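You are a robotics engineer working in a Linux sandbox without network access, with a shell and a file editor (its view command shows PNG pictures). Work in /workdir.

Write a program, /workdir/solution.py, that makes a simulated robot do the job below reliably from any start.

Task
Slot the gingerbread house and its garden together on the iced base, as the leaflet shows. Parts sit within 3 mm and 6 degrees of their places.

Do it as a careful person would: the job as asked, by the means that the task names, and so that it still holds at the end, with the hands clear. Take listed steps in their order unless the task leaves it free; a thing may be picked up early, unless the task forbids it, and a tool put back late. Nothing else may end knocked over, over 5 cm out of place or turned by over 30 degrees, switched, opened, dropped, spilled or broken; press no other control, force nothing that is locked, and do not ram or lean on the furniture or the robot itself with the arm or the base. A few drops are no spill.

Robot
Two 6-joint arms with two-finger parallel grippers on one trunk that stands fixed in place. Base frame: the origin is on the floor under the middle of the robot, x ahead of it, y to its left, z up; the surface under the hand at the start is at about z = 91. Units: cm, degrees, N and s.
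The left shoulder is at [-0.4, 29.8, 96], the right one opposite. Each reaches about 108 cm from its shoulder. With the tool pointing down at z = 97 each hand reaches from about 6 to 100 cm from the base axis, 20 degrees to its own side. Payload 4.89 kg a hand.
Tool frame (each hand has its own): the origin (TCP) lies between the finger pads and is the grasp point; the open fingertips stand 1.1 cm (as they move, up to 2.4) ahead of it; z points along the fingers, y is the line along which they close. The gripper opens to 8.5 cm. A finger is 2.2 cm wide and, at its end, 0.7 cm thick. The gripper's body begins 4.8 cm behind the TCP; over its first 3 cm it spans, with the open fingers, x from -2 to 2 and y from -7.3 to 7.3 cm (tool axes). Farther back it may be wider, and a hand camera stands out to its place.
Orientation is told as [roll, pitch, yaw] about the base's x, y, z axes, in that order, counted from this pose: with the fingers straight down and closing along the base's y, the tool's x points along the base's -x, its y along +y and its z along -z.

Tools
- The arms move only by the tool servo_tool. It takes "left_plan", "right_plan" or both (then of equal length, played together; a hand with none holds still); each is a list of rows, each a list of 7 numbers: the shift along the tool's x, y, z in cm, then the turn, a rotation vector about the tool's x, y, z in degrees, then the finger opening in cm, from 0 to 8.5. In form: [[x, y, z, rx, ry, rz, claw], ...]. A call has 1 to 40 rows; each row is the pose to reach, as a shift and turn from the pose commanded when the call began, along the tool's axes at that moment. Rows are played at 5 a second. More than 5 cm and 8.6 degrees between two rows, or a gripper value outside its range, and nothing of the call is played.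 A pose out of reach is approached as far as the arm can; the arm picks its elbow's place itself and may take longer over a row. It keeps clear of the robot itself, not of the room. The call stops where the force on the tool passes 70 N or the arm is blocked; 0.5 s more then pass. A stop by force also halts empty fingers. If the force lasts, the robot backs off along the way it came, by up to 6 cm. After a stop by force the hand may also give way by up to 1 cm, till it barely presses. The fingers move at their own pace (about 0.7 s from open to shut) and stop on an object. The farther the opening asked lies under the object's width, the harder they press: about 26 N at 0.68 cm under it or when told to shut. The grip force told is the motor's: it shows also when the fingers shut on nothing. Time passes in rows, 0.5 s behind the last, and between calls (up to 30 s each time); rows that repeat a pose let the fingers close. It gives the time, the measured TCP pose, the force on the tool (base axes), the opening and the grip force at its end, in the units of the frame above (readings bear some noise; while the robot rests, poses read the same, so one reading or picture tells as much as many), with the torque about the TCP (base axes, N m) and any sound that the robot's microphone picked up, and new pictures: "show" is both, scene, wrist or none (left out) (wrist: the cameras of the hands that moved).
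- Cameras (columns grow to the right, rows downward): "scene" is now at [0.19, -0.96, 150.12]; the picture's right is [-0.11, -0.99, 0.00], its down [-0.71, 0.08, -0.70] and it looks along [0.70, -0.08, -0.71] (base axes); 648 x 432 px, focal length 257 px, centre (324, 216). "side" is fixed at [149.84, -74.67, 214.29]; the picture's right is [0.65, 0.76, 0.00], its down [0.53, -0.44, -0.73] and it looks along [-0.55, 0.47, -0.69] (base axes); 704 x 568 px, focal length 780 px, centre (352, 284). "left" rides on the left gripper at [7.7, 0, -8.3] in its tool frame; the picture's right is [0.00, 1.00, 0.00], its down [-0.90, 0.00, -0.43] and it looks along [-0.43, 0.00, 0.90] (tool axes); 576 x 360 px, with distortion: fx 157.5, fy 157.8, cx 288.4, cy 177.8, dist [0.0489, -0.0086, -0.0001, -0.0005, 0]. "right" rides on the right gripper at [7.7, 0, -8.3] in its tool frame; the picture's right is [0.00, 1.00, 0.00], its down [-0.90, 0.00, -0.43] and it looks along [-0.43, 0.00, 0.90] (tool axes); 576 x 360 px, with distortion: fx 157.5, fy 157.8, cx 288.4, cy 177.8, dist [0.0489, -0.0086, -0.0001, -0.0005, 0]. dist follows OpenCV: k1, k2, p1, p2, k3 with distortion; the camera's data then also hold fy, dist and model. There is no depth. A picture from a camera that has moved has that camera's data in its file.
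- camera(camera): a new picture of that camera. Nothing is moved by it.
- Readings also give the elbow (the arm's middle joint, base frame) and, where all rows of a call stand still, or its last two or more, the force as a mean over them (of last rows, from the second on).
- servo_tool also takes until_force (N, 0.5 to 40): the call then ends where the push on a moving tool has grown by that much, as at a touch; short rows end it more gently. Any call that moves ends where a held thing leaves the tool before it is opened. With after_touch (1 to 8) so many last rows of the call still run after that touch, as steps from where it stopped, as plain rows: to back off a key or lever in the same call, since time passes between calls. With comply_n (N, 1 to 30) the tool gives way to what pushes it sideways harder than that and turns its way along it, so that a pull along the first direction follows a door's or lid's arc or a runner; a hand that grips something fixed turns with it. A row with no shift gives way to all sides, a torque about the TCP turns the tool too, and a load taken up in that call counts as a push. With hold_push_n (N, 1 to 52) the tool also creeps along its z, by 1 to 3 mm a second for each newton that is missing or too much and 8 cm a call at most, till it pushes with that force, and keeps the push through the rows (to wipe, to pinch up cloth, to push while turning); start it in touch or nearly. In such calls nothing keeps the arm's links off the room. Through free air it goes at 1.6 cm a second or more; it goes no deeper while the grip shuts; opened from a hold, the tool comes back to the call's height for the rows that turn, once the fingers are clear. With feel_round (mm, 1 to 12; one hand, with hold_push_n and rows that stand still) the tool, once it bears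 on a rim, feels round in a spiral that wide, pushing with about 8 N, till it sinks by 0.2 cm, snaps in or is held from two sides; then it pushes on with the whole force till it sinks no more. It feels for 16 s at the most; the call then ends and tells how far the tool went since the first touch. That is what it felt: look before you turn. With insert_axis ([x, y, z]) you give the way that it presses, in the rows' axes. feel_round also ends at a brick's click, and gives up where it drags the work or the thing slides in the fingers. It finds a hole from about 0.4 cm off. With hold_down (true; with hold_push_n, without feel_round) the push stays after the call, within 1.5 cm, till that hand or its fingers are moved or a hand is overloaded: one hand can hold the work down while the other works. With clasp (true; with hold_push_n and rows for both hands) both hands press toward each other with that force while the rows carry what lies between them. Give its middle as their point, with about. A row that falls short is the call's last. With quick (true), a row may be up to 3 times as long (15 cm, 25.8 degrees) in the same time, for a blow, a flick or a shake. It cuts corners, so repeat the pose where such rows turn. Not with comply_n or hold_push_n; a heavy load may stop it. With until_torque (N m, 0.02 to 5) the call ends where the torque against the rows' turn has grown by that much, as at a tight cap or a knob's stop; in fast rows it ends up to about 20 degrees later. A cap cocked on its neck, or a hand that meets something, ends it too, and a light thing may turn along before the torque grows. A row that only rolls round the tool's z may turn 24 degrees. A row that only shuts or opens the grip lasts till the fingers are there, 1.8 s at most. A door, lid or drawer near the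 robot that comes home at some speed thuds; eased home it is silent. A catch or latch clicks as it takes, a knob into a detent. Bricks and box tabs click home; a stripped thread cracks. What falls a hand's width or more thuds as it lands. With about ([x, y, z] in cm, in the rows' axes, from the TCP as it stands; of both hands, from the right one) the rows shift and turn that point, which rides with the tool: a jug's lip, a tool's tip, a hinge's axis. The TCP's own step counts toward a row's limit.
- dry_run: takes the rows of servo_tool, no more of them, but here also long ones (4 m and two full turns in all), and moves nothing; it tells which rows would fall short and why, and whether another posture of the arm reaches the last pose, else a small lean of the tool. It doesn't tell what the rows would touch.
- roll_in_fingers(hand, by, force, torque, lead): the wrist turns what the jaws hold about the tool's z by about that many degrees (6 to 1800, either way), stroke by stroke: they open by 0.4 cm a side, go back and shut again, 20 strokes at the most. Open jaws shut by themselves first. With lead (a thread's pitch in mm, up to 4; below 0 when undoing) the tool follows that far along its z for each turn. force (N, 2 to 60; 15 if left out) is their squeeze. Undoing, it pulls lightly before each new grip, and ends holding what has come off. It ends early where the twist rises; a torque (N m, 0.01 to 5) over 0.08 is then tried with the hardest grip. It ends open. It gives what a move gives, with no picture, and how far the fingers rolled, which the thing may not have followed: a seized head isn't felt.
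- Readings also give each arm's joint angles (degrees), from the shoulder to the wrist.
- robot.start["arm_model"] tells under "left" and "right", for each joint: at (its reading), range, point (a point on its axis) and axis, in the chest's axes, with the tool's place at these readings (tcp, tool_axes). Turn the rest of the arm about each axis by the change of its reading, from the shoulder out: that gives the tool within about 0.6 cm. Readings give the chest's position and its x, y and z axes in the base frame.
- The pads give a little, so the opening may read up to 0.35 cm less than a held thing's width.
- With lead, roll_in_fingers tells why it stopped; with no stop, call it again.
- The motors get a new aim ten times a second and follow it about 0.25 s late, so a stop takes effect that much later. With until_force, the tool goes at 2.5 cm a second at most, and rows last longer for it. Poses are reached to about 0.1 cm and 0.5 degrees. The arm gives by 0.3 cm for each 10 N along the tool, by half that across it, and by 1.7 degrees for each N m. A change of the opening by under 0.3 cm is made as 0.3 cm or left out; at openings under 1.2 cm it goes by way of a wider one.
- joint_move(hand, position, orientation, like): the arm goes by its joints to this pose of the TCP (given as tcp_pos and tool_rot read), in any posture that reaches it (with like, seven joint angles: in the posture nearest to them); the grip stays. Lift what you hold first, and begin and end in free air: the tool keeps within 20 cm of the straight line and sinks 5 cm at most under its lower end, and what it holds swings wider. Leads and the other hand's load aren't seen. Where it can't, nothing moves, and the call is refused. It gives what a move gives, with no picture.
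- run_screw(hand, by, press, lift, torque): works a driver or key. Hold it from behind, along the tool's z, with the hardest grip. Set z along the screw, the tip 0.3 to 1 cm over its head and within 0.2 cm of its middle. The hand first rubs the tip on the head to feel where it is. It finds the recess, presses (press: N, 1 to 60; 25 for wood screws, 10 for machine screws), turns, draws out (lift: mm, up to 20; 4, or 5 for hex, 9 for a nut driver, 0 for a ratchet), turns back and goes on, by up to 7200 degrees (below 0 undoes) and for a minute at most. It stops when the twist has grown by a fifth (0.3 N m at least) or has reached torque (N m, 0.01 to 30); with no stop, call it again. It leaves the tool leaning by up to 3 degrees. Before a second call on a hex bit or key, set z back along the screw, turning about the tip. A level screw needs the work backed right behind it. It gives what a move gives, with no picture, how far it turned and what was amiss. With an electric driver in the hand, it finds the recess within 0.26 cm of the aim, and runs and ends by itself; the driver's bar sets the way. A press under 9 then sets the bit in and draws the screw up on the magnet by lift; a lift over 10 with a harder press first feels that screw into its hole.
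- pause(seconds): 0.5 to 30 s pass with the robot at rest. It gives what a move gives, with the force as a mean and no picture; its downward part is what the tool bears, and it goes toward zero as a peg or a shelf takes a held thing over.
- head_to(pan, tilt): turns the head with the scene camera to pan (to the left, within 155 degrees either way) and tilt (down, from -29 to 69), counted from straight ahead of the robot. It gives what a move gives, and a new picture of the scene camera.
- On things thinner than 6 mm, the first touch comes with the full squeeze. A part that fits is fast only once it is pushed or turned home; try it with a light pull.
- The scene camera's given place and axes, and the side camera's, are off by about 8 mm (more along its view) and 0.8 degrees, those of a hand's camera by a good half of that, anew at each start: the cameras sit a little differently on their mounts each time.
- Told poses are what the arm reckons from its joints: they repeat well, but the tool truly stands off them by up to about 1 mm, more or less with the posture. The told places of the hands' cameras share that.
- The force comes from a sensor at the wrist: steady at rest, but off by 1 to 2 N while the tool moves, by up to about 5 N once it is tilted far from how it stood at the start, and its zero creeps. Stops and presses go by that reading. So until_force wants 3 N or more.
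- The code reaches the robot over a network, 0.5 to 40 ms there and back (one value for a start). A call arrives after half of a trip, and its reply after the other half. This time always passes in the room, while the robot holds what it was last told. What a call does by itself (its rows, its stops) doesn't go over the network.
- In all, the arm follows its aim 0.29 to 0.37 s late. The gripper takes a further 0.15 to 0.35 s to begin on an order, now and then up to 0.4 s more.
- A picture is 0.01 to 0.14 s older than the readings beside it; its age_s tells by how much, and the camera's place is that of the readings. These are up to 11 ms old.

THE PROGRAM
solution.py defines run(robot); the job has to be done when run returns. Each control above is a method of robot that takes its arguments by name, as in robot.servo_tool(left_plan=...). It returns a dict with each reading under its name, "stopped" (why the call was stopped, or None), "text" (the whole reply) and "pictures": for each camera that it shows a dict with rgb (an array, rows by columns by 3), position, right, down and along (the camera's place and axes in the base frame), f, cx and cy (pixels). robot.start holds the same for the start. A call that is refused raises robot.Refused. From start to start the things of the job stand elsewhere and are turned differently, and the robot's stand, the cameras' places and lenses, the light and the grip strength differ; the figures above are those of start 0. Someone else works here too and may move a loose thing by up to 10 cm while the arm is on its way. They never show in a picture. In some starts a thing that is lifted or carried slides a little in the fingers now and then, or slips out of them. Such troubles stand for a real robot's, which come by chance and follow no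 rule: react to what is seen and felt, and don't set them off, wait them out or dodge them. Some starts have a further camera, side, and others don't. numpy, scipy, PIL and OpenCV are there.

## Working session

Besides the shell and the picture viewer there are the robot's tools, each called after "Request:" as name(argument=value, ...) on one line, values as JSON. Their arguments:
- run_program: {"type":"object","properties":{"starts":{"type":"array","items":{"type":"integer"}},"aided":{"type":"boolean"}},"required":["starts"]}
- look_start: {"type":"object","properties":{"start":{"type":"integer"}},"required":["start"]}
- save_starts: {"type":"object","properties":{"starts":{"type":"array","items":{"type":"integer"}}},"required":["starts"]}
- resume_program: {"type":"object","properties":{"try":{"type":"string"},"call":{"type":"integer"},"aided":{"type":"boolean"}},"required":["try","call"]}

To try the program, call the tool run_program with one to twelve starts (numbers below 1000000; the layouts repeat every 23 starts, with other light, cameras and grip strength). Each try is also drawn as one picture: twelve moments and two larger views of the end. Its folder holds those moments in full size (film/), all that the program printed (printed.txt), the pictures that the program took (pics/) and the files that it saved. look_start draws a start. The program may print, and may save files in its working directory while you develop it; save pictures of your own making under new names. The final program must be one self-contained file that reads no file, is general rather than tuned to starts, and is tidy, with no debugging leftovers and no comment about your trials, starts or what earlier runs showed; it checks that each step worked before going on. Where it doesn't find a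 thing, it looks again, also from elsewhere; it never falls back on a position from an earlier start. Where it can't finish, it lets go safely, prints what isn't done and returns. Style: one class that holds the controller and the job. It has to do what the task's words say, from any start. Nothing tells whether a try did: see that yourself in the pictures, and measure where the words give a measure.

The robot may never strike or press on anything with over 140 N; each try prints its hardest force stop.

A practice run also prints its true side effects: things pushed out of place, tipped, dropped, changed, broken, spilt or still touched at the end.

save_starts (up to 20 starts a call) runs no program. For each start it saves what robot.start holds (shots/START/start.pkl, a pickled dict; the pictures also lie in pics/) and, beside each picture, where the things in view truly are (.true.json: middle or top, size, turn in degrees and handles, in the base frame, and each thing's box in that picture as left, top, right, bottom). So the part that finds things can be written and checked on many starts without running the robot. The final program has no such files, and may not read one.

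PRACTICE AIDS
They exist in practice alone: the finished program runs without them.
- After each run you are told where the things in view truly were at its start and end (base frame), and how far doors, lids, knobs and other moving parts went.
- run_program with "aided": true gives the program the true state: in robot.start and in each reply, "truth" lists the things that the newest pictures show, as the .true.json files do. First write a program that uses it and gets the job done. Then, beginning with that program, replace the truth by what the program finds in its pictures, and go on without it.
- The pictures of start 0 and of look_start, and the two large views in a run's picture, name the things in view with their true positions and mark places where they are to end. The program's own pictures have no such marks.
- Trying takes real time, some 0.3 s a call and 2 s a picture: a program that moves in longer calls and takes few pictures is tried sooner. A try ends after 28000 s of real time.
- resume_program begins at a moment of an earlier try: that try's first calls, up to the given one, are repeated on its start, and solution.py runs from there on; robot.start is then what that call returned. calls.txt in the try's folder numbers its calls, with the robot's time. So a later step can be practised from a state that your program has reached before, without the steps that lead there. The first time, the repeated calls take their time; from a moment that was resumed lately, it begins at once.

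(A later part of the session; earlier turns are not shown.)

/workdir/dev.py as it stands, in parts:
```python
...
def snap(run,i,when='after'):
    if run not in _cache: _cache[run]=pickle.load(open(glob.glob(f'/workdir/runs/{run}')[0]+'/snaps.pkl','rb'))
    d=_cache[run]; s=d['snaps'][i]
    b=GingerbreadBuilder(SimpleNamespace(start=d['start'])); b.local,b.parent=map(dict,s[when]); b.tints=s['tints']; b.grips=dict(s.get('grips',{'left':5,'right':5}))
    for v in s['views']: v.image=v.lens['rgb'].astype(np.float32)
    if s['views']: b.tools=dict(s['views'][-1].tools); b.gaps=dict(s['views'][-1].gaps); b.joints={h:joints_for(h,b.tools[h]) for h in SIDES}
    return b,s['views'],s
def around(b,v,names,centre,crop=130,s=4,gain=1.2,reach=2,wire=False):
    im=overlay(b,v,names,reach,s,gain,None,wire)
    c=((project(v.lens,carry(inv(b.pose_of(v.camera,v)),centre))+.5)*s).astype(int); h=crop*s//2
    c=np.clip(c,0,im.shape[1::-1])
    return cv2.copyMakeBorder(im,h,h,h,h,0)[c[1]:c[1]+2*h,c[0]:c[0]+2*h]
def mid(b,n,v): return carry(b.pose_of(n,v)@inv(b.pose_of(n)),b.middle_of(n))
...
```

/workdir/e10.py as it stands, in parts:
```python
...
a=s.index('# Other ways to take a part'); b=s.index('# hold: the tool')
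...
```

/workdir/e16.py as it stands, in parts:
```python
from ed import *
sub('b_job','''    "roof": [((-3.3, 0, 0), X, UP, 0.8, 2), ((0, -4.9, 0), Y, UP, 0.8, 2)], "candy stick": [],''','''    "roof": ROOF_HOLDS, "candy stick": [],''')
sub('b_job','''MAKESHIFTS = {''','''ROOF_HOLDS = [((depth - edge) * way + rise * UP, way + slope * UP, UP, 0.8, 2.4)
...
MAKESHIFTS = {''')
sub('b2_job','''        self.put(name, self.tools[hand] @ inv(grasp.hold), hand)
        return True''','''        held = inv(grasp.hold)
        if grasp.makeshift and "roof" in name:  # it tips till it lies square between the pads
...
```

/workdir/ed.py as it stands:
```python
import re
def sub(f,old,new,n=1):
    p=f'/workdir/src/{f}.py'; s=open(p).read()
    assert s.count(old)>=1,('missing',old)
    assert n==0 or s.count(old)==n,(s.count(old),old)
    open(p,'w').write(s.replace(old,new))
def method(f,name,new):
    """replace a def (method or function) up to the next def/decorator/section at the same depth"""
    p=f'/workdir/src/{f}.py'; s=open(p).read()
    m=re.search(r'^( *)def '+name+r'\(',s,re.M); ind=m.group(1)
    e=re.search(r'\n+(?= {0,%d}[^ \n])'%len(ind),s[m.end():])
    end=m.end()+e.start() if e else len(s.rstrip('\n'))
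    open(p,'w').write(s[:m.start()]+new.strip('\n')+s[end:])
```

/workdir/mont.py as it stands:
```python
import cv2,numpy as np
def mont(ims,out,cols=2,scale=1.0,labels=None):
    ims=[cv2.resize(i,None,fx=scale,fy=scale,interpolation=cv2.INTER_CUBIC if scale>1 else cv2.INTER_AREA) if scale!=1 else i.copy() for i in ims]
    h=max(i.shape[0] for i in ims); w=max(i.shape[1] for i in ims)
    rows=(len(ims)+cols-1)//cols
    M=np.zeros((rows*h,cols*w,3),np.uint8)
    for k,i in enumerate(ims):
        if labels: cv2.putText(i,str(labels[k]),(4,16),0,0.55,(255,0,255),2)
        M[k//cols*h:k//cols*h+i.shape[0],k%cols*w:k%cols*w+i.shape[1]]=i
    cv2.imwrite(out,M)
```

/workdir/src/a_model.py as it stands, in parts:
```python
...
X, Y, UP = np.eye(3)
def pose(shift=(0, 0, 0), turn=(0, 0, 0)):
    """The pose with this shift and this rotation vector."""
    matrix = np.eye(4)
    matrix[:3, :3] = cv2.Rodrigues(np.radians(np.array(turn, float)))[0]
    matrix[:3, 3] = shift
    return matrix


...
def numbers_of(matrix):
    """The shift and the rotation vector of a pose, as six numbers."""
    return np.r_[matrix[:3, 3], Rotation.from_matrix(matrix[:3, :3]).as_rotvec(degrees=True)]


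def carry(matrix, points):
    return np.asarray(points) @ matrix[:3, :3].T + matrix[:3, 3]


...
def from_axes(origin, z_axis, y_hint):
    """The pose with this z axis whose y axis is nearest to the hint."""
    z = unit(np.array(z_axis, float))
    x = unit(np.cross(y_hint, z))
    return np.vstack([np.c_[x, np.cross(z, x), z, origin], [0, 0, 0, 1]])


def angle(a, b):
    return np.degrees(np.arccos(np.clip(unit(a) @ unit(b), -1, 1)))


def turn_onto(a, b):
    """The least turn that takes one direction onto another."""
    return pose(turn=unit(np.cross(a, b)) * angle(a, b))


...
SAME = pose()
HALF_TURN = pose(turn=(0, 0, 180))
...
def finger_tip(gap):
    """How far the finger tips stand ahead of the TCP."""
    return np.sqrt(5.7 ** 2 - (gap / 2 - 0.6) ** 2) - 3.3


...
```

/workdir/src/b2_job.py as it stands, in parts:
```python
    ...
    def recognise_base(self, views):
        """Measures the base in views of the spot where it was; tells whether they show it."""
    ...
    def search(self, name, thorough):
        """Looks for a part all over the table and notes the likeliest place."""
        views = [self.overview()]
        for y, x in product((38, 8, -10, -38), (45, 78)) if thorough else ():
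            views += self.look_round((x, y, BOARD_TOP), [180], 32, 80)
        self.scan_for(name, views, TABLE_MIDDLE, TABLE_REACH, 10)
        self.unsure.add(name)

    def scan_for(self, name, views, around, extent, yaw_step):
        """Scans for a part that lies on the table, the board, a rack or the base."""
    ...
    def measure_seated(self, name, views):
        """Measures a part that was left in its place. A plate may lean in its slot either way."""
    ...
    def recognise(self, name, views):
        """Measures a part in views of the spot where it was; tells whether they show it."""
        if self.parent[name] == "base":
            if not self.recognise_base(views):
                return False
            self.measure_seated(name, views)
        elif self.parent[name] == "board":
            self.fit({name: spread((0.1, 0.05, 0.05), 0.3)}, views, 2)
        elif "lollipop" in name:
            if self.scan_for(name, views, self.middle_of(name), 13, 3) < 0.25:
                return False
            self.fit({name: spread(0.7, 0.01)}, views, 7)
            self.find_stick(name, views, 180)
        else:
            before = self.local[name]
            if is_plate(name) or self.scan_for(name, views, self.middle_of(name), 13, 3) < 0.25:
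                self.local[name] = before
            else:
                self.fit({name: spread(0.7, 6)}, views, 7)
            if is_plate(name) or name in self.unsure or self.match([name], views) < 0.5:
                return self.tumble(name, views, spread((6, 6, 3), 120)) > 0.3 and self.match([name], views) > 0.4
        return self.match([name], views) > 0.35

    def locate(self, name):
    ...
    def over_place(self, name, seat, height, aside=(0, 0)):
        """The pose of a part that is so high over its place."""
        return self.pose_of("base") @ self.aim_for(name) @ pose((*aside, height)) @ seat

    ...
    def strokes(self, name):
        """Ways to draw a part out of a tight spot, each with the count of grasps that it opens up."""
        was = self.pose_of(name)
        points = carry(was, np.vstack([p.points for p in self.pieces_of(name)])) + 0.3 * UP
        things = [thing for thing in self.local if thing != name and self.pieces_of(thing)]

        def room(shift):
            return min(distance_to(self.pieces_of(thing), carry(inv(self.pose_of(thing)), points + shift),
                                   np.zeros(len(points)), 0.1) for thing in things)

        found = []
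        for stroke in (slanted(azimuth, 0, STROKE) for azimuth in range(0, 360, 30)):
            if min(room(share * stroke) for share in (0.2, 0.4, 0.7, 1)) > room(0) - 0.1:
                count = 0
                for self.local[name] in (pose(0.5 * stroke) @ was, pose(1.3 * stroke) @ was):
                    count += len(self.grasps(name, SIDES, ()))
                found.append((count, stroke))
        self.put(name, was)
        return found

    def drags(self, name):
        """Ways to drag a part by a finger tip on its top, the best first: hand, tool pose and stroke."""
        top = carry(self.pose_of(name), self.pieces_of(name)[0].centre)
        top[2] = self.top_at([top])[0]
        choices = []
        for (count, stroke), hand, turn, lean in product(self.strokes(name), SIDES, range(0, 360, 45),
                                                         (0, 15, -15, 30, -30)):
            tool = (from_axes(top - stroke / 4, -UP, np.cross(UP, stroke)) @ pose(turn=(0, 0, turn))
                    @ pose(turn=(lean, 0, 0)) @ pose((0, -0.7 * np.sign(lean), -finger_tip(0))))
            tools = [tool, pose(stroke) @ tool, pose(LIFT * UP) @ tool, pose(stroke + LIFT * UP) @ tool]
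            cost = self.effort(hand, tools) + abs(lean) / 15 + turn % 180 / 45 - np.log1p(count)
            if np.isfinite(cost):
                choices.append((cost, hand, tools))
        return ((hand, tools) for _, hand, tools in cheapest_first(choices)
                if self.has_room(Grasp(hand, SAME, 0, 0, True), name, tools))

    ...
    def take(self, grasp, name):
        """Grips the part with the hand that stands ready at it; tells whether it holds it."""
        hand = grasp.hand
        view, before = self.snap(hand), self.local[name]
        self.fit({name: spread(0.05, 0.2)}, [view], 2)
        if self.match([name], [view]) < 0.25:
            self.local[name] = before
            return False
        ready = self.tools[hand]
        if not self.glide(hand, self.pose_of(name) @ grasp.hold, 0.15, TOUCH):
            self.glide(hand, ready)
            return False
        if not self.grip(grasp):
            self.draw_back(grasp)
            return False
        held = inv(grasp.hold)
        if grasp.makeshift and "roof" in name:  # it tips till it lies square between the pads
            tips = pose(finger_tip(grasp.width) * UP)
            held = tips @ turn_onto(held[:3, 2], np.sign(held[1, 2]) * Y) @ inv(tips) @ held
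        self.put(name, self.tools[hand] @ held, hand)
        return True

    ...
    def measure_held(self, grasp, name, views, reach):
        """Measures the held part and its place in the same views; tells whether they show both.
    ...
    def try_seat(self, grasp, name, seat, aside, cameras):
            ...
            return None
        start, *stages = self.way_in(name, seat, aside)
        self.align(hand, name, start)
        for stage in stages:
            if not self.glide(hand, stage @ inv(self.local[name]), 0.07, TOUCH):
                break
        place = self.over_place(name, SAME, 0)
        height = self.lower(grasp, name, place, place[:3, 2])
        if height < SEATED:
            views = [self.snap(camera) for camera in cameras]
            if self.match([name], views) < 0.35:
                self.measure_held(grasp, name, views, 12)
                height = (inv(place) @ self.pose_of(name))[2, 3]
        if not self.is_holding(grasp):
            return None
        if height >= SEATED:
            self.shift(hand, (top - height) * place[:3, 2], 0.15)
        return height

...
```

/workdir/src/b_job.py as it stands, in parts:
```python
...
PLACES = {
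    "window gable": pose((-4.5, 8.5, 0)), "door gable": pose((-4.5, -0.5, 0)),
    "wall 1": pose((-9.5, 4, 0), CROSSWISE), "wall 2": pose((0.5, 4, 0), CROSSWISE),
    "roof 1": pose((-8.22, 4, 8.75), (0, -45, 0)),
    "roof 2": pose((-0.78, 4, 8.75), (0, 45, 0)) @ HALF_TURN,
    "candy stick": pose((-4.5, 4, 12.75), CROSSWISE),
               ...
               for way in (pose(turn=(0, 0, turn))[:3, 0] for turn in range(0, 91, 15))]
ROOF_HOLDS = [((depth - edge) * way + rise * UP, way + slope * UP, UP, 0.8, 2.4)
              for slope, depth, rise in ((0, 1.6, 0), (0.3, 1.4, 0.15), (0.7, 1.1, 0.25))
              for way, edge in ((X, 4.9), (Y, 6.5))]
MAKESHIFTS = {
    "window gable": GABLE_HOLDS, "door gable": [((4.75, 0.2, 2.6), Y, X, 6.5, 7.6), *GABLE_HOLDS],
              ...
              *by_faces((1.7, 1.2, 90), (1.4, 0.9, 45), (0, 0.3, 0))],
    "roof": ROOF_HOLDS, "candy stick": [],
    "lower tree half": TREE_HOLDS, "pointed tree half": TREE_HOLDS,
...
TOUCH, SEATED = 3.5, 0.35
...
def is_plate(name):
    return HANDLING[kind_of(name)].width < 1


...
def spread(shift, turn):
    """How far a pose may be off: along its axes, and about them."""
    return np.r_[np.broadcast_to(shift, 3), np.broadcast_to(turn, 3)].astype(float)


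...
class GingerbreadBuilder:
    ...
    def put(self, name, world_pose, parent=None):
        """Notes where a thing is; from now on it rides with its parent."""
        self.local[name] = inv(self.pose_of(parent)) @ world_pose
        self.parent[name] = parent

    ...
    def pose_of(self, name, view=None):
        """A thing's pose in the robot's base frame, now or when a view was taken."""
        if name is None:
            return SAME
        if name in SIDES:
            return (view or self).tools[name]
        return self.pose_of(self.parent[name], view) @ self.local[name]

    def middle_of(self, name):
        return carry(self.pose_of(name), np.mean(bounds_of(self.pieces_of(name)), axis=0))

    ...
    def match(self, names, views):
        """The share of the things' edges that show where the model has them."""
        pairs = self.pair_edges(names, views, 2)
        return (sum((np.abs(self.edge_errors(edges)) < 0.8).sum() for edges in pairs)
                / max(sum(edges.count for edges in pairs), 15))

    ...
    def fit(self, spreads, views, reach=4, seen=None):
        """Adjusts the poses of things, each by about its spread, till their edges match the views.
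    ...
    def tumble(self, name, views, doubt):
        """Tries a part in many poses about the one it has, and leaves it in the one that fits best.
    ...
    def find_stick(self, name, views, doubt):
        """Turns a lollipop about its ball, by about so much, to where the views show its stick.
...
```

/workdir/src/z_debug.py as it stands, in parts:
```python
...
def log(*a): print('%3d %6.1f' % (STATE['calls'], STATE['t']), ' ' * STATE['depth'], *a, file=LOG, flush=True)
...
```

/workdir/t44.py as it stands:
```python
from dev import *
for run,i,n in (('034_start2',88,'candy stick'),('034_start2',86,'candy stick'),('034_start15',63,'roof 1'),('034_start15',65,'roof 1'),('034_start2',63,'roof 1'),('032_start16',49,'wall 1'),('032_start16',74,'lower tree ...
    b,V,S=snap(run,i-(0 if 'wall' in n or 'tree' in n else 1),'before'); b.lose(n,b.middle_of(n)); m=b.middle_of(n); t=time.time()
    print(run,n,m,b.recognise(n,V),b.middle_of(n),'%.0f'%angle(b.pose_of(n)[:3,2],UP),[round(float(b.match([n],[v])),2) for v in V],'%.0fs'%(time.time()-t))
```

```bash
cd /workdir && cat > e17.py <<'E'
from ed import *
sub('b_job','''    "roof": ROOF_HOLDS, "candy stick": [],''','''    "roof": [((-3.3, 0, 0), X, UP, 0.8, 2), ((0, -4.9, 0), Y, UP, 0.8, 2)], "candy stick": [],''')
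sub('b_job','''ROOF_HOLDS = [((depth - edge) * way + rise * UP, way + slope * UP, UP, 0.8, 2.4)
              for slope, depth, rise in ((0, 1.6, 0), (0.3, 1.4, 0.15), (0.7, 1.1, 0.25))
              for way, edge in ((X, 4.9), (Y, 6.5))]
''','')
sub('b2_job','''        held = inv(grasp.hold)
        if grasp.makeshift and "roof" in name:  # it tips till it lies square between the pads
            tips = pose(finger_tip(grasp.width) * UP)
            held = tips @ turn_onto(held[:3, 2], np.sign(held[1, 2]) * Y) @ inv(tips) @ held
        self.put(name, self.tools[hand] @ held, hand)
''','''        self.put(name, self.tools[hand] @ inv(grasp.hold), hand)
''')
sub('b2_job','''            else:
                self.fit({name: spread(0.7, 6)}, views, 7)
            if is_plate(name) or name in self.unsure or self.match([name], views) < 0.5:
                return self.tumble(name, views, spread((6, 6, 3), 120)) > 0.3 and self.match([name], views) > 0.4
''','''            else:
                self.fit({name: spread(0.7, 6)}, views, 7)
            return self.tumble(name, views, spread((6, 6, 3), 120)) > 0.3 and self.match([name], views) > 0.4
''')
sub('b2_job','''        self.put(name, was)
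        return found
''','''        self.put(name, was)
        return [(count, stroke) for count, stroke in found if count]
''')
sub('b2_job',"- np.log1p(count)","- np.log(count)")
E
python3 e17.py; cat > t46.py <<'E'
from dev import *
import re
for run in sys.argv[1:]:
    for line in open(f'runs/{run}/log.txt'):
        m=re.search(r'recognise#(\d+) (roof \d|candy stick) (True|False) mid',line)
        if not m: continue
        i,n=int(m[1]),m[2]; b,V,S=snap(run,i,'before'); a=snap(run,i)[0]
        if n not in b.local: continue
        ok=b.recognise(n,V); d=min((numbers_of(inv(a.pose_of(n))@b.pose_of(n)@t) for t in (SAME,HALF_TURN)),key=lambda x:norm(x[3:]))
        flag=norm(d[:3])>.15 or norm(d[3:])>1.5 or not ok
        print(('%s %d %s %s %s %s %.2f %.2f tilt %.0f\n'%(run,i,n,m[3],ok,d,a.match([n],V),b.match([n],V),angle(b.pose_of(n)[:3,2],UP))) if flag else '.',end='',flush=True)
E
(OMP_NUM_THREADS=1 python3 t46.py 034_start0 034_start1 034_start10 035_start15 030_start4 030_start5 > /tmp/o1 2>&1 &  OMP_NUM_THREADS=1 python3 t46.py 030_start9 030_start11 029_start6 029_start13 032_start16 032_start21 034_start15 > /tmp/o2 2>&1; wait); cat /tmp/o1 /tmp/o2
```

```text
..........034_start0 87 candy stick True False [  2.96  -0.02  -0.02 -76.02  -0.31  -0.12] 0.69 0.53 tilt 142
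034_start0 89 candy stick True True [-0.    0.    0.   21.03  0.02  0.01] 0.71 0.71 tilt 11
......034_start1 63 roof 1 False False [ 0.    0.   -0.    0.01 -0.01  0.01] 0.40 0.39 tilt 11
034_start1 65 roof 1 True True [ 0.14 -0.02  0.04  0.58 -2.91 -0.37] 0.54 0.67 tilt 2
....034_start1 88 candy stick True True [-0.    0.04 -0.07 27.94  0.34  0.2 ] 0.76 0.77 tilt 9
034_start1 90 candy stick True True [   0.     -0.      0.01 -169.69    0.32   -0.11] 0.73 0.71 tilt 161
.....034_start10 61 roof 1 True True [-0.06 -0.07 -0.12 -0.16  3.2  -1.25] 0.61 0.60 tilt 18
....034_start10 84 candy stick True True [-0.    0.    0.    2.9   0.14  0.02] 0.83 0.82 tilt 16
034_start10 86 candy stick True True [-0.    0.    0.01 16.34  0.08 -0.04] 0.83 0.83 tilt 21
.035_start15 3 roof 1 True True [   0.      0.      0.      0.02 -179.98    0.01] 0.54 0.78 tilt 180
035_start15 5 roof 1 True True [   0.      0.      0.     -0.01 -179.97    0.01] 0.52 0.75 tilt 179
035_start15 7 roof 1 True True [ -0.    -0.     0.     0.01 179.96  -0.01] 0.51 0.74 tilt 180
035_start15 9 roof 1 True True [  -0.     -0.      0.     -0.04 -179.97   -0.01] 0.52 0.75 tilt 180
035_start15 11 roof 1 True True [ -0.    -0.     0.    -0.02 179.97   0.01] 0.51 0.74 tilt 180
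...035_start15 19 roof 1 True True [  0.    -0.     0.     0.01 179.99  -0.  ] 0.53 0.77 tilt 179
......................................034_start15 63 roof 1 True True [   0.     -0.     -0.      0.   -179.87   -0.02] 0.67 0.86 tilt 177
034_start15 65 roof 1 True True [ -0.    -0.     0.   180.    -0.01  -0.  ] 0.51 0.76 tilt 180
...
```

```bash
cd /workdir && cat > e18.py <<'E'
from ed import *
method('b2_job','recognise','''
    def measure_loose(self, name, views):
        """Measures a part that lies about; tells whether the views show its colour anywhere."""
        before = self.local[name]
        scanned = not is_plate(name) and self.scan_for(name, views, self.middle_of(name), 13, 3) > 0.25
        if not scanned:
            self.local[name] = before
        if "lollipop" in name:
            if scanned:
                self.fit({name: spread(0.7, 0.01)}, views, 7)
                self.find_stick(name, views, 180)
            return scanned
        if scanned:
            self.fit({name: spread(0.7, 6)}, views, 7)
        if "candy" in name and scanned and self.match([name], views) > 0.5:
            return True
        found = self.tumble(name, views, spread((6, 6, 3), 120)) > 0.3
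        if "candy" in name:
            along, _, _, middle = self.local[name][:3].T
            self.local[name] = from_axes(middle, np.cross(along, np.cross(UP, along)), np.cross(UP, along))
        return found and self.match([name], views) > 0.4

    def recognise(self, name, views):
        """Measures a part in views of the spot where it was; tells whether they show it."""
        if self.parent[name] == "base":
            if not self.recognise_base(views):
                return False
            self.measure_seated(name, views)
        elif self.parent[name] == "board":
            self.fit({name: spread((0.1, 0.05, 0.05), 0.3)}, views, 2)
        elif not self.measure_loose(name, views):
            return False
        return self.match([name], views) > 0.35
''')
sub('b2_job','''        if height < SEATED:
            views = [self.snap(camera) for camera in cameras]
            if self.match([name], views) < 0.35:
                self.measure_held(grasp, name, views, 12)
                height = (inv(place) @ self.pose_of(name))[2, 3]
''','''        if height < SEATED:
            views = [self.snap(camera) for camera in cameras]
            if self.match([name], views) < 0.35:
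                self.measure_held(grasp, name, views, 12)
                height = (inv(place) @ self.pose_of(name))[2, 3]
''')
E
python3 e18.py; python3 t44.py | head -3; ./mk
```

```text
034_start2 candy stick [ 72.44   5.44 108.43] False [ 72.27  11.93 109.57] 41 [0.11, 0.12] 3s
034_start2 candy stick [ 72.44   5.44 108.43] False [ 72.19   5.46 107.35] 0 [0.7, 0.09] 3s
034_start15 roof 1 [42.36 -1.09 95.59] True [ 41.76 -14.05  92.42] 177 [0.83, 0.87, 0.88] 3s
```

```bash
cd /workdir && cat > t47.py <<'E'
from dev import *
ims=[]
for run,i,n in (('034_start1',112,'red lollipop'),('034_start15',92,'red lollipop'),('034_start15',119,'yellow lollipop'),('034_start15',132,'yellow lollipop')):
    b,V,S=snap(run,i); a=b.pose_of(n); ims.append(around(b,V[-1],[n,'base'],mid(b,n,V[-1]),200,2,wire=True))
    b.fit({n:spread(.3,.01)},V,12); P=inv(b.pose_of('base')@PLACES[n])
    print(run,i,carry(P,a[:3,3]),carry(P,b.pose_of(n)[:3,3]),b.match([n],V),b.local[n][:3,3])
mont(ims,'pics/a.png',4,1,['']*4)
E
python3 t47.py
```

```text
034_start1 112 [-0.01  0.03  0.08] [0.06 0.13 0.06] 0.48148148148148145 [-0.16 -0.02  1.76]
034_start15 92 [ 0.06 -0.01  1.71] [0.11 0.06 1.79] 0.7692307692307693 [0.15 0.   1.41]
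034_start15 119 [-0.3   0.16  0.56] [-0.31  0.36  0.79] 0.8620689655172413 [ 0.42 -0.01  1.68]
034_start15 132 [0.01 0.61 0.35] [0.03 1.03 0.6 ] 0.8125 [1.03 0.03 1.61]
```

View /workdir/pics/a.png

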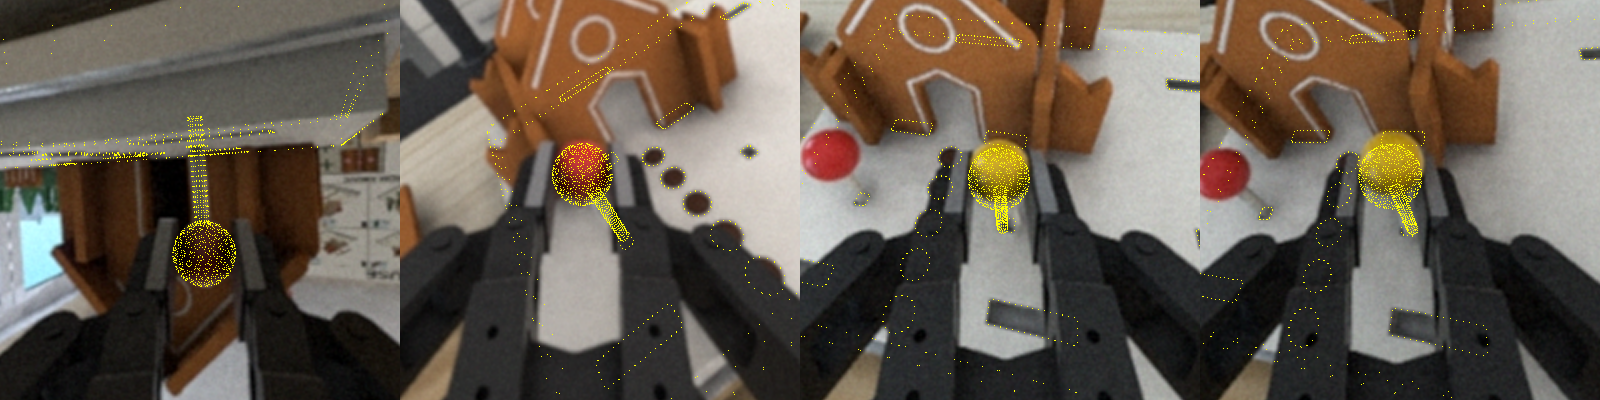

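```bash
cd /workdir && python3 - <<'E'
from ed import *
sub('b2_job','''        if "lollipop" in name:
            return self.match([name], views) > 0.35
        for support''','''        if "lollipop" in name:
            unmoved = self.match([name], views) > 0.35
            if not unmoved:
                self.fit({name: spread(0.3, 0.01)}, views, 12)
            return unmoved
        for support''')
sub('b2_job','''            if self.match([name], views) < 0.35:
                self.measure_held(grasp, name, views, 12)
                height = (inv(place) @ self.pose_of(name))[2, 3]
''','''            if min(self.match([thing], views) for thing in (name, "base")) < 0.35:
                self.measure_held(grasp, name, views, 12)
                height = (inv(self.over_place(name, SAME, 0)) @ self.pose_of(name))[2, 3]
''')
E
./mk; rm -rf src_024 src_026; cp -r src src_036
```

```text
(no output)
```

Request:
run_program(starts=[2,3,6,11,16,21])

```text
start 2: the program ran to its end; ended at 2661 s after 774 calls; force stops 0; side effects: none; picture: runs/036_start2/film.png
truly, at the start (base frame, cm): iced base middle [68.5, 1.5, 93.4], turned -89.0 degrees; window gable middle [82.5, 29.3, 99.1], turned -89.0 degrees; door gable middle [78.0, 29.2, 99.1], turned -89.0 degrees; gingerbread wall middle [73.5, 29.1, 95.5], turned -89.0 degrees; gingerbread roof middle [48.5, 5.5, 93.1], turned -20.0 degrees; gingerbread wall middle [69.0, 29.0, 95.5], turned -89.0 degrees; gingerbread roof middle [50.3, -22.2, 93.1], turned 7.0 degrees; candy stick middle [66.5, -26.0, 93.6], turned 1.0 degrees; lower tree half middle [79.8, -20.8, 96.9], turned -89.0 degrees; lower tree half middle [80.0, -30.8, 96.9], turned -89.0 degrees; pointed tree half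 middle [84.0, -20.7, 97.4], turned -89.0 degrees; pointed tree half middle [84.2, -30.7, 97.4], turned -89.0 degrees; gingerbread fence middle [75.6, -20.9, 94.8], turned -89.0 degrees; gingerbread fence middle [75.8, -30.8, 94.8], turned -89.0 degrees; red lollipop middle [85.6, -39.5, 91.8], turned -104.0 degrees; yellow lollipop middle [52.2, -11.9, 92.5], turned 121.0 degrees
truly, at the end (base frame, cm): iced base middle [68.5, 1.5, 93.4], turned -89.0 degrees; window gable middle [76.9, 6.2, 100.0], turned -89.0 degrees; door gable middle [67.9, 6.1, 100.0], turned -89.0 degrees; gingerbread wall middle [72.4, 1.1, 97.6], turned 1.0 degrees; gingerbread roof middle [72.5, 1.7, 104.0], turned -89.0 degrees; gingerbread wall middle [72.4, 11.1, 97.6], turned 1.0 degrees; gingerbread roof middle [72.4, 10.6, 104.0], turned 91.0 degrees; candy stick middle [72.5, 6.2, 107.3], turned 91.0 degrees; lower tree half middle [74.1, -7.8, 97.8], turned -89.0 degrees; lower tree half middle [64.1, -8.0, 97.8], turned -89.0 degrees; pointed tree half middle [74.1, -7.9, 99.5], turned 1.0 degrees; pointed tree half middle [64.1, -8.0, 99.5], turned 1.0 degrees; gingerbread fence middle [59.1, 11.4, 95.7], turned -89.0 degrees; gingerbread fence middle [59.3, 0.3, 95.7], turned -89.0 degrees; red lollipop middle [63.0, 9.7, 96.6], turned -10.0 degrees; yellow lollipop middle [62.9, 2.0, 96.6], turned 120.0 degrees
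The house and its garden are complete.
cpu 245

start 3: the program ran to its end; ended at 2850 s after 831 calls; force stops 0; side effects: none; picture: runs/036_start3/film.png
truly, at the start (base frame, cm): iced base middle [44.4, 17.0, 93.2], turned 113.0 degrees; window gable middle [82.6, 37.8, 99.1], turned -99.0 degrees; door gable middle [78.1, 38.5, 99.1], turned -99.0 degrees; gingerbread wall middle [73.7, 39.1, 95.5], turned -99.0 degrees; gingerbread roof middle [57.2, 46.8, 93.5], turned 141.0 degrees; gingerbread wall middle [69.2, 39.8, 95.5], turned -99.0 degrees; gingerbread roof middle [44.0, -11.9, 93.5], turned -127.0 degrees; candy stick middle [57.7, -14.1, 93.6], turned -9.0 degrees; lower tree half middle [71.7, -11.1, 96.9], turned -99.0 degrees; lower tree half middle [70.2, -21.0, 96.9], turned -99.0 degrees; pointed tree half middle [75.9, -11.7, 97.4], turned -99.0 degrees; pointed tree half middle [74.4, -21.6, 97.4], turned -99.0 degrees; gingerbread fence middle [67.6, -10.5, 94.8], turned -99.0 degrees; gingerbread fence middle [66.1, -20.4, 94.8], turned -99.0 degrees; red lollipop middle [68.5, 8.3, 93.0], turned 156.0 degrees; yellow lollipop middle [73.9, -1.2, 93.0], turned -123.0 degrees
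truly, at the end (base frame, cm): iced base middle [44.3, 17.0, 93.2], turned 113.0 degrees; window gable middle [37.8, 9.6, 99.5], turned 113.0 degrees; door gable middle [46.1, 13.1, 99.9], turned 113.0 degrees; gingerbread wall middle [40.2, 16.0, 97.2], turned -157.0 degrees; gingerbread roof middle [40.1, 15.6, 103.6], turned 110.0 degrees; gingerbread wall middle [44.0, 6.7, 97.4], turned -158.0 degrees; gingerbread roof middle [43.4, 7.3, 103.8], turned 115.0 degrees; candy stick middle [41.5, 11.4, 107.0], turned -74.0 degrees; lower tree half middle [35.3, 23.7, 97.0], turned 112.0 degrees; lower tree half middle [44.5, 27.6, 97.5], turned 113.0 degrees; pointed tree half middle [35.3, 23.7, 98.7], turned -157.0 degrees; pointed tree half middle [44.5, 27.6, 99.2], turned -157.0 degrees; gingerbread fence middle [56.5, 11.3, 96.2], turned 113.0 degrees; gingerbread fence middle [52.2, 21.6, 95.9], turned 113.0 degrees; red lollipop middle [52.2, 11.4, 96.8], turned -78.0 degrees; yellow lollipop middle [49.2, 18.7, 96.6], turned -105.0 degrees
The house and its garden are complete.
cpu 299

start 6: the program ran to its end; ended at 2535 s after 736 calls; force stops 0; side effects: none; picture: runs/036_start6/film.png
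truly, at the start (base frame, cm): iced base middle [60.6, 9.6, 93.4], turned -73.0 degrees; window gable middle [85.2, 36.1, 99.1], turned -89.0 degrees; door gable middle [80.7, 36.0, 99.1], turned -89.0 degrees; gingerbread wall middle [76.2, 35.9, 95.5], turned -89.0 degrees; gingerbread roof middle [53.3, 41.8, 93.3], turned 68.0 degrees; gingerbread wall middle [71.7, 35.8, 95.5], turned -89.0 degrees; gingerbread roof middle [54.0, -25.4, 93.3], turned 122.0 degrees; candy stick middle [69.6, -19.3, 93.6], turned 1.0 degrees; lower tree half middle [82.9, -13.9, 96.9], turned -89.0 degrees; lower tree half middle [83.1, -23.9, 96.9], turned -89.0 degrees; pointed tree half middle [87.1, -13.8, 97.4], turned -89.0 degrees; pointed tree half middle [87.3, -23.8, 97.4], turned -89.0 degrees; gingerbread fence middle [78.7, -14.0, 94.8], turned -89.0 degrees; gingerbread fence middle [78.9, -24.0, 94.8], turned -89.0 degrees; red lollipop middle [87.1, -5.5, 93.0], turned -145.0 degrees; yellow lollipop middle [83.8, 1.3, 93.0], turned 132.0 degrees
truly, at the end (base frame, cm): iced base middle [60.6, 9.6, 93.4], turned -73.0 degrees; window gable middle [67.4, 16.4, 100.0], turned -73.0 degrees; door gable middle [58.8, 13.8, 100.0], turned -73.0 degrees; gingerbread wall middle [64.5, 10.2, 97.6], turned 17.0 degrees; gingerbread roof middle [64.4, 10.8, 104.0], turned -73.0 degrees; gingerbread wall middle [61.7, 19.8, 97.6], turned 17.0 degrees; gingerbread roof middle [61.7, 19.3, 104.0], turned 107.0 degrees; candy stick middle [63.2, 15.1, 107.3], turned 107.0 degrees; lower tree half middle [68.6, 2.1, 97.8], turned -73.0 degrees; lower tree half middle [59.0, -0.8, 97.8], turned -73.0 degrees; pointed tree half middle [68.6, 2.0, 99.5], turned -163.0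 degrees; pointed tree half middle [58.9, -0.8, 99.5], turned 17.0 degrees; gingerbread fence middle [48.9, 16.7, 95.7], turned -73.0 degrees; gingerbread fence middle [52.1, 5.9, 95.7], turned -73.0 degrees; red lollipop middle [53.0, 16.0, 96.6], turned 139.0 degrees; yellow lollipop middle [55.2, 8.5, 96.6], turned 88.0 degrees
The house and its garden are complete.
cpu 255

start 11: the program ran to its end; ended at 2745 s after 802 calls; force stops 0; side effects: none; picture: runs/036_start11/film.png
truly, at the start (base frame, cm): iced base middle [49.9, 1.4, 93.4], turned 69.0 degrees; window gable middle [81.4, 29.5, 99.1], turned -91.0 degrees; door gable middle [76.9, 29.6, 99.1], turned -91.0 degrees; gingerbread wall middle [72.4, 29.7, 95.5], turned -91.0 degrees; gingerbread roof middle [49.0, 33.4, 93.3], turned 54.0 degrees; gingerbread wall middle [67.9, 29.8, 95.5], turned -91.0 degrees; gingerbread roof middle [50.0, -26.5, 93.5], turned 30.0 degrees; candy stick middle [63.2, -25.1, 93.6], turned -1.0 degrees; lower tree half middle [76.7, -20.4, 96.9], turned -91.0 degrees; lower tree half middle [76.5, -30.4, 96.9], turned -91.0 degrees; pointed tree half middle [80.9, -20.5, 97.4], turned -91.0 degrees; pointed tree half middle [80.7, -30.5, 97.4], turned -91.0 degrees; gingerbread fence middle [72.5, -20.3, 94.8], turned -91.0 degrees; gingerbread fence middle [72.3, -30.3, 94.8], turned -91.0 degrees; red lollipop middle [84.8, -14.6, 94.2], turned -61.0 degrees; yellow lollipop middle [68.8, -38.5, 94.2], turned 1.0 degrees
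truly, at the end (base frame, cm): iced base middle [49.7, 1.4, 93.4], turned 69.0 degrees; window gable middle [39.6, 0.1, 99.3], turned 69.0 degrees; door gable middle [48.1, -3.0, 99.9], turned 69.0 degrees; gingerbread wall middle [45.8, 3.2, 97.3], turned 159.0 degrees; gingerbread roof middle [45.1, 2.7, 103.6], turned -114.0 degrees; gingerbread wall middle [42.2, -6.1, 97.0], turned 159.0 degrees; gingerbread roof middle [42.0, -5.6, 103.4], turned -106.0 degrees; candy stick middle [43.2, -1.4, 106.8], turned -111.0 degrees; lower tree half middle [47.4, 12.2, 97.5], turned 69.0 degrees; lower tree half middle [56.8, 8.7, 98.3], turned 69.0 degrees; pointed tree half middle [47.3, 12.2, 99.3], turned 159.0 degrees; pointed tree half middle [56.7, 8.6, 100.0], turned 159.0 degrees; gingerbread fence middle [54.5, -11.4, 96.1], turned 69.0 degrees; gingerbread fence middle [58.5, -0.8, 96.4], turned 70.0 degrees; red lollipop middle [51.4, -8.5, 96.7], turned -19.0 degrees; yellow lollipop middle [54.2, -1.0, 96.9], turned 144.0 degrees
The house and its garden are complete.
cpu 255

start 16: the program ran to its end; ended at 2711 s after 765 calls; force stops 0; side effects: none; picture: runs/036_start16/film.png
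truly, at the start (base frame, cm): iced base middle [53.0, 13.6, 93.4], turned 2.0 degrees; window gable middle [77.7, 36.4, 99.1], turned -92.0 degrees; door gable middle [73.2, 36.5, 99.1], turned -92.0 degrees; gingerbread wall middle [68.7, 36.7, 95.5], turned -92.0 degrees; gingerbread roof middle [42.8, 38.6, 93.0], turned -16.0 degrees; gingerbread wall middle [64.2, 36.8, 95.5], turned -92.0 degrees; gingerbread roof middle [48.1, -20.3, 93.5], turned -50.0 degrees; candy stick middle [59.0, -18.1, 93.6], turned -2.0 degrees; lower tree half middle [72.6, -13.5, 96.9], turned -92.0 degrees; lower tree half middle [72.2, -23.5, 96.9], turned -92.0 degrees; pointed tree half middle [76.8, -13.6, 97.4], turned -92.0 degrees; pointed tree half middle [76.4, -23.6, 97.4], turned -92.0 degrees; gingerbread fence middle [68.4, -13.4, 94.8], turned -92.0 degrees; gingerbread fence middle [68.0, -23.4, 94.8], turned -92.0 degrees; red lollipop middle [75.7, -6.1, 93.0], turned 137.0 degrees; yellow lollipop middle [45.2, -2.0, 92.4], turned -64.0 degrees
truly, at the end (base frame, cm): iced base middle [53.0, 13.6, 93.4], turned 2.0 degrees; window gable middle [48.2, 22.0, 100.0], turned 2.0 degrees; door gable middle [48.5, 12.9, 100.0], turned 2.0 degrees; gingerbread wall middle [53.4, 17.7, 97.6], turned 92.0 degrees; gingerbread roof middle [52.8, 17.6, 104.0], turned -178.0 degrees; gingerbread wall middle [43.4, 17.3, 97.6], turned 93.0 degrees; gingerbread roof middle [43.9, 17.3, 104.0], turned 2.0 degrees; candy stick middle [48.3, 17.5, 107.3], turned -178.0 degrees; lower tree half middle [62.3, 19.4, 97.8], turned 2.0 degrees; lower tree half middle [62.7, 9.5, 97.8], turned 2.0 degrees; pointed tree half middle [62.3, 19.4, 99.5], turned 92.0 degrees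; pointed tree half middle [62.7, 9.5, 99.5], turned 93.0 degrees; gingerbread fence middle [43.3, 4.0, 95.7], turned 2.0 degrees; gingerbread fence middle [54.5, 4.5, 95.7], turned 2.0 degrees; red lollipop middle [44.6, 7.7, 96.6], turned -117.0 degrees; yellow lollipop middle [52.8, 8.1, 96.6], turned -121.0 degrees
The house and its garden are complete.
cpu 319

start 21: the program ran to its end; ended at 2687 s after 760 calls; force stops 0; side effects: none; picture: runs/036_start21/film.png
truly, at the start (base frame, cm): iced base middle [49.9, -2.7, 93.4], turned -81.0 degrees; window gable middle [75.7, 33.4, 99.1], turned -82.0 degrees; door gable middle [71.2, 32.8, 99.1], turned -82.0 degrees; gingerbread wall middle [66.8, 32.2, 95.5], turned -82.0 degrees; gingerbread roof middle [42.6, 33.2, 93.2], turned -151.0 degrees; gingerbread wall middle [62.3, 31.6, 95.5], turned -82.0 degrees; gingerbread roof middle [49.5, -29.2, 93.0], turned -5.0 degrees; candy stick middle [66.2, -23.4, 93.6], turned 8.0 degrees; lower tree half middle [78.8, -16.6, 96.9], turned -82.0 degrees; lower tree half middle [80.2, -26.6, 96.9], turned -82.0 degrees; pointed tree half middle [83.0, -16.1, 97.4], turned -82.0 degrees; pointed tree half middle [84.3, -26.0, 97.4], turned -82.0 degrees; gingerbread fence middle [74.7, -17.2, 94.8], turned -82.0 degrees; gingerbread fence middle [76.0, -27.1, 94.8], turned -82.0 degrees; red lollipop middle [76.8, 10.3, 93.0], turned 29.0 degrees; yellow lollipop middle [74.9, -4.7, 93.0], turned 151.0 degrees
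truly, at the end (base frame, cm): iced base middle [49.9, -2.7, 93.4], turned -81.0 degrees; window gable middle [57.5, 3.2, 100.0], turned -81.0 degrees; door gable middle [48.6, 1.7, 100.0], turned -81.0 degrees; gingerbread wall middle [53.9, -2.5, 97.6], turned 9.0 degrees; gingerbread roof middle [53.8, -2.0, 104.0], turned -81.0 degrees; gingerbread wall middle [52.3, 7.3, 97.6], turned 9.0 degrees; gingerbread roof middle [52.4, 6.8, 104.0], turned 99.0 degrees; candy stick middle [53.2, 2.4, 107.3], turned 99.0 degrees; lower tree half middle [56.8, -11.1, 97.8], turned -81.0 degrees; lower tree half middle [47.0, -12.7, 97.8], turned -81.0 degrees; pointed tree half middle [56.8, -11.1, 99.5], turned 10.0 degrees; pointed tree half middle [47.0, -12.7, 99.5], turned 9.0 degrees; gingerbread fence middle [39.2, 5.8, 95.7], turned -81.0 degrees; gingerbread fence middle [41.0, -5.3, 95.7], turned -81.0 degrees; red lollipop middle [43.1, 4.8, 96.6], turned 71.0 degrees; yellow lollipop middle [44.5, -3.1, 96.6], turned 71.0 degrees
The house and its garden are complete.
cpu 279
```

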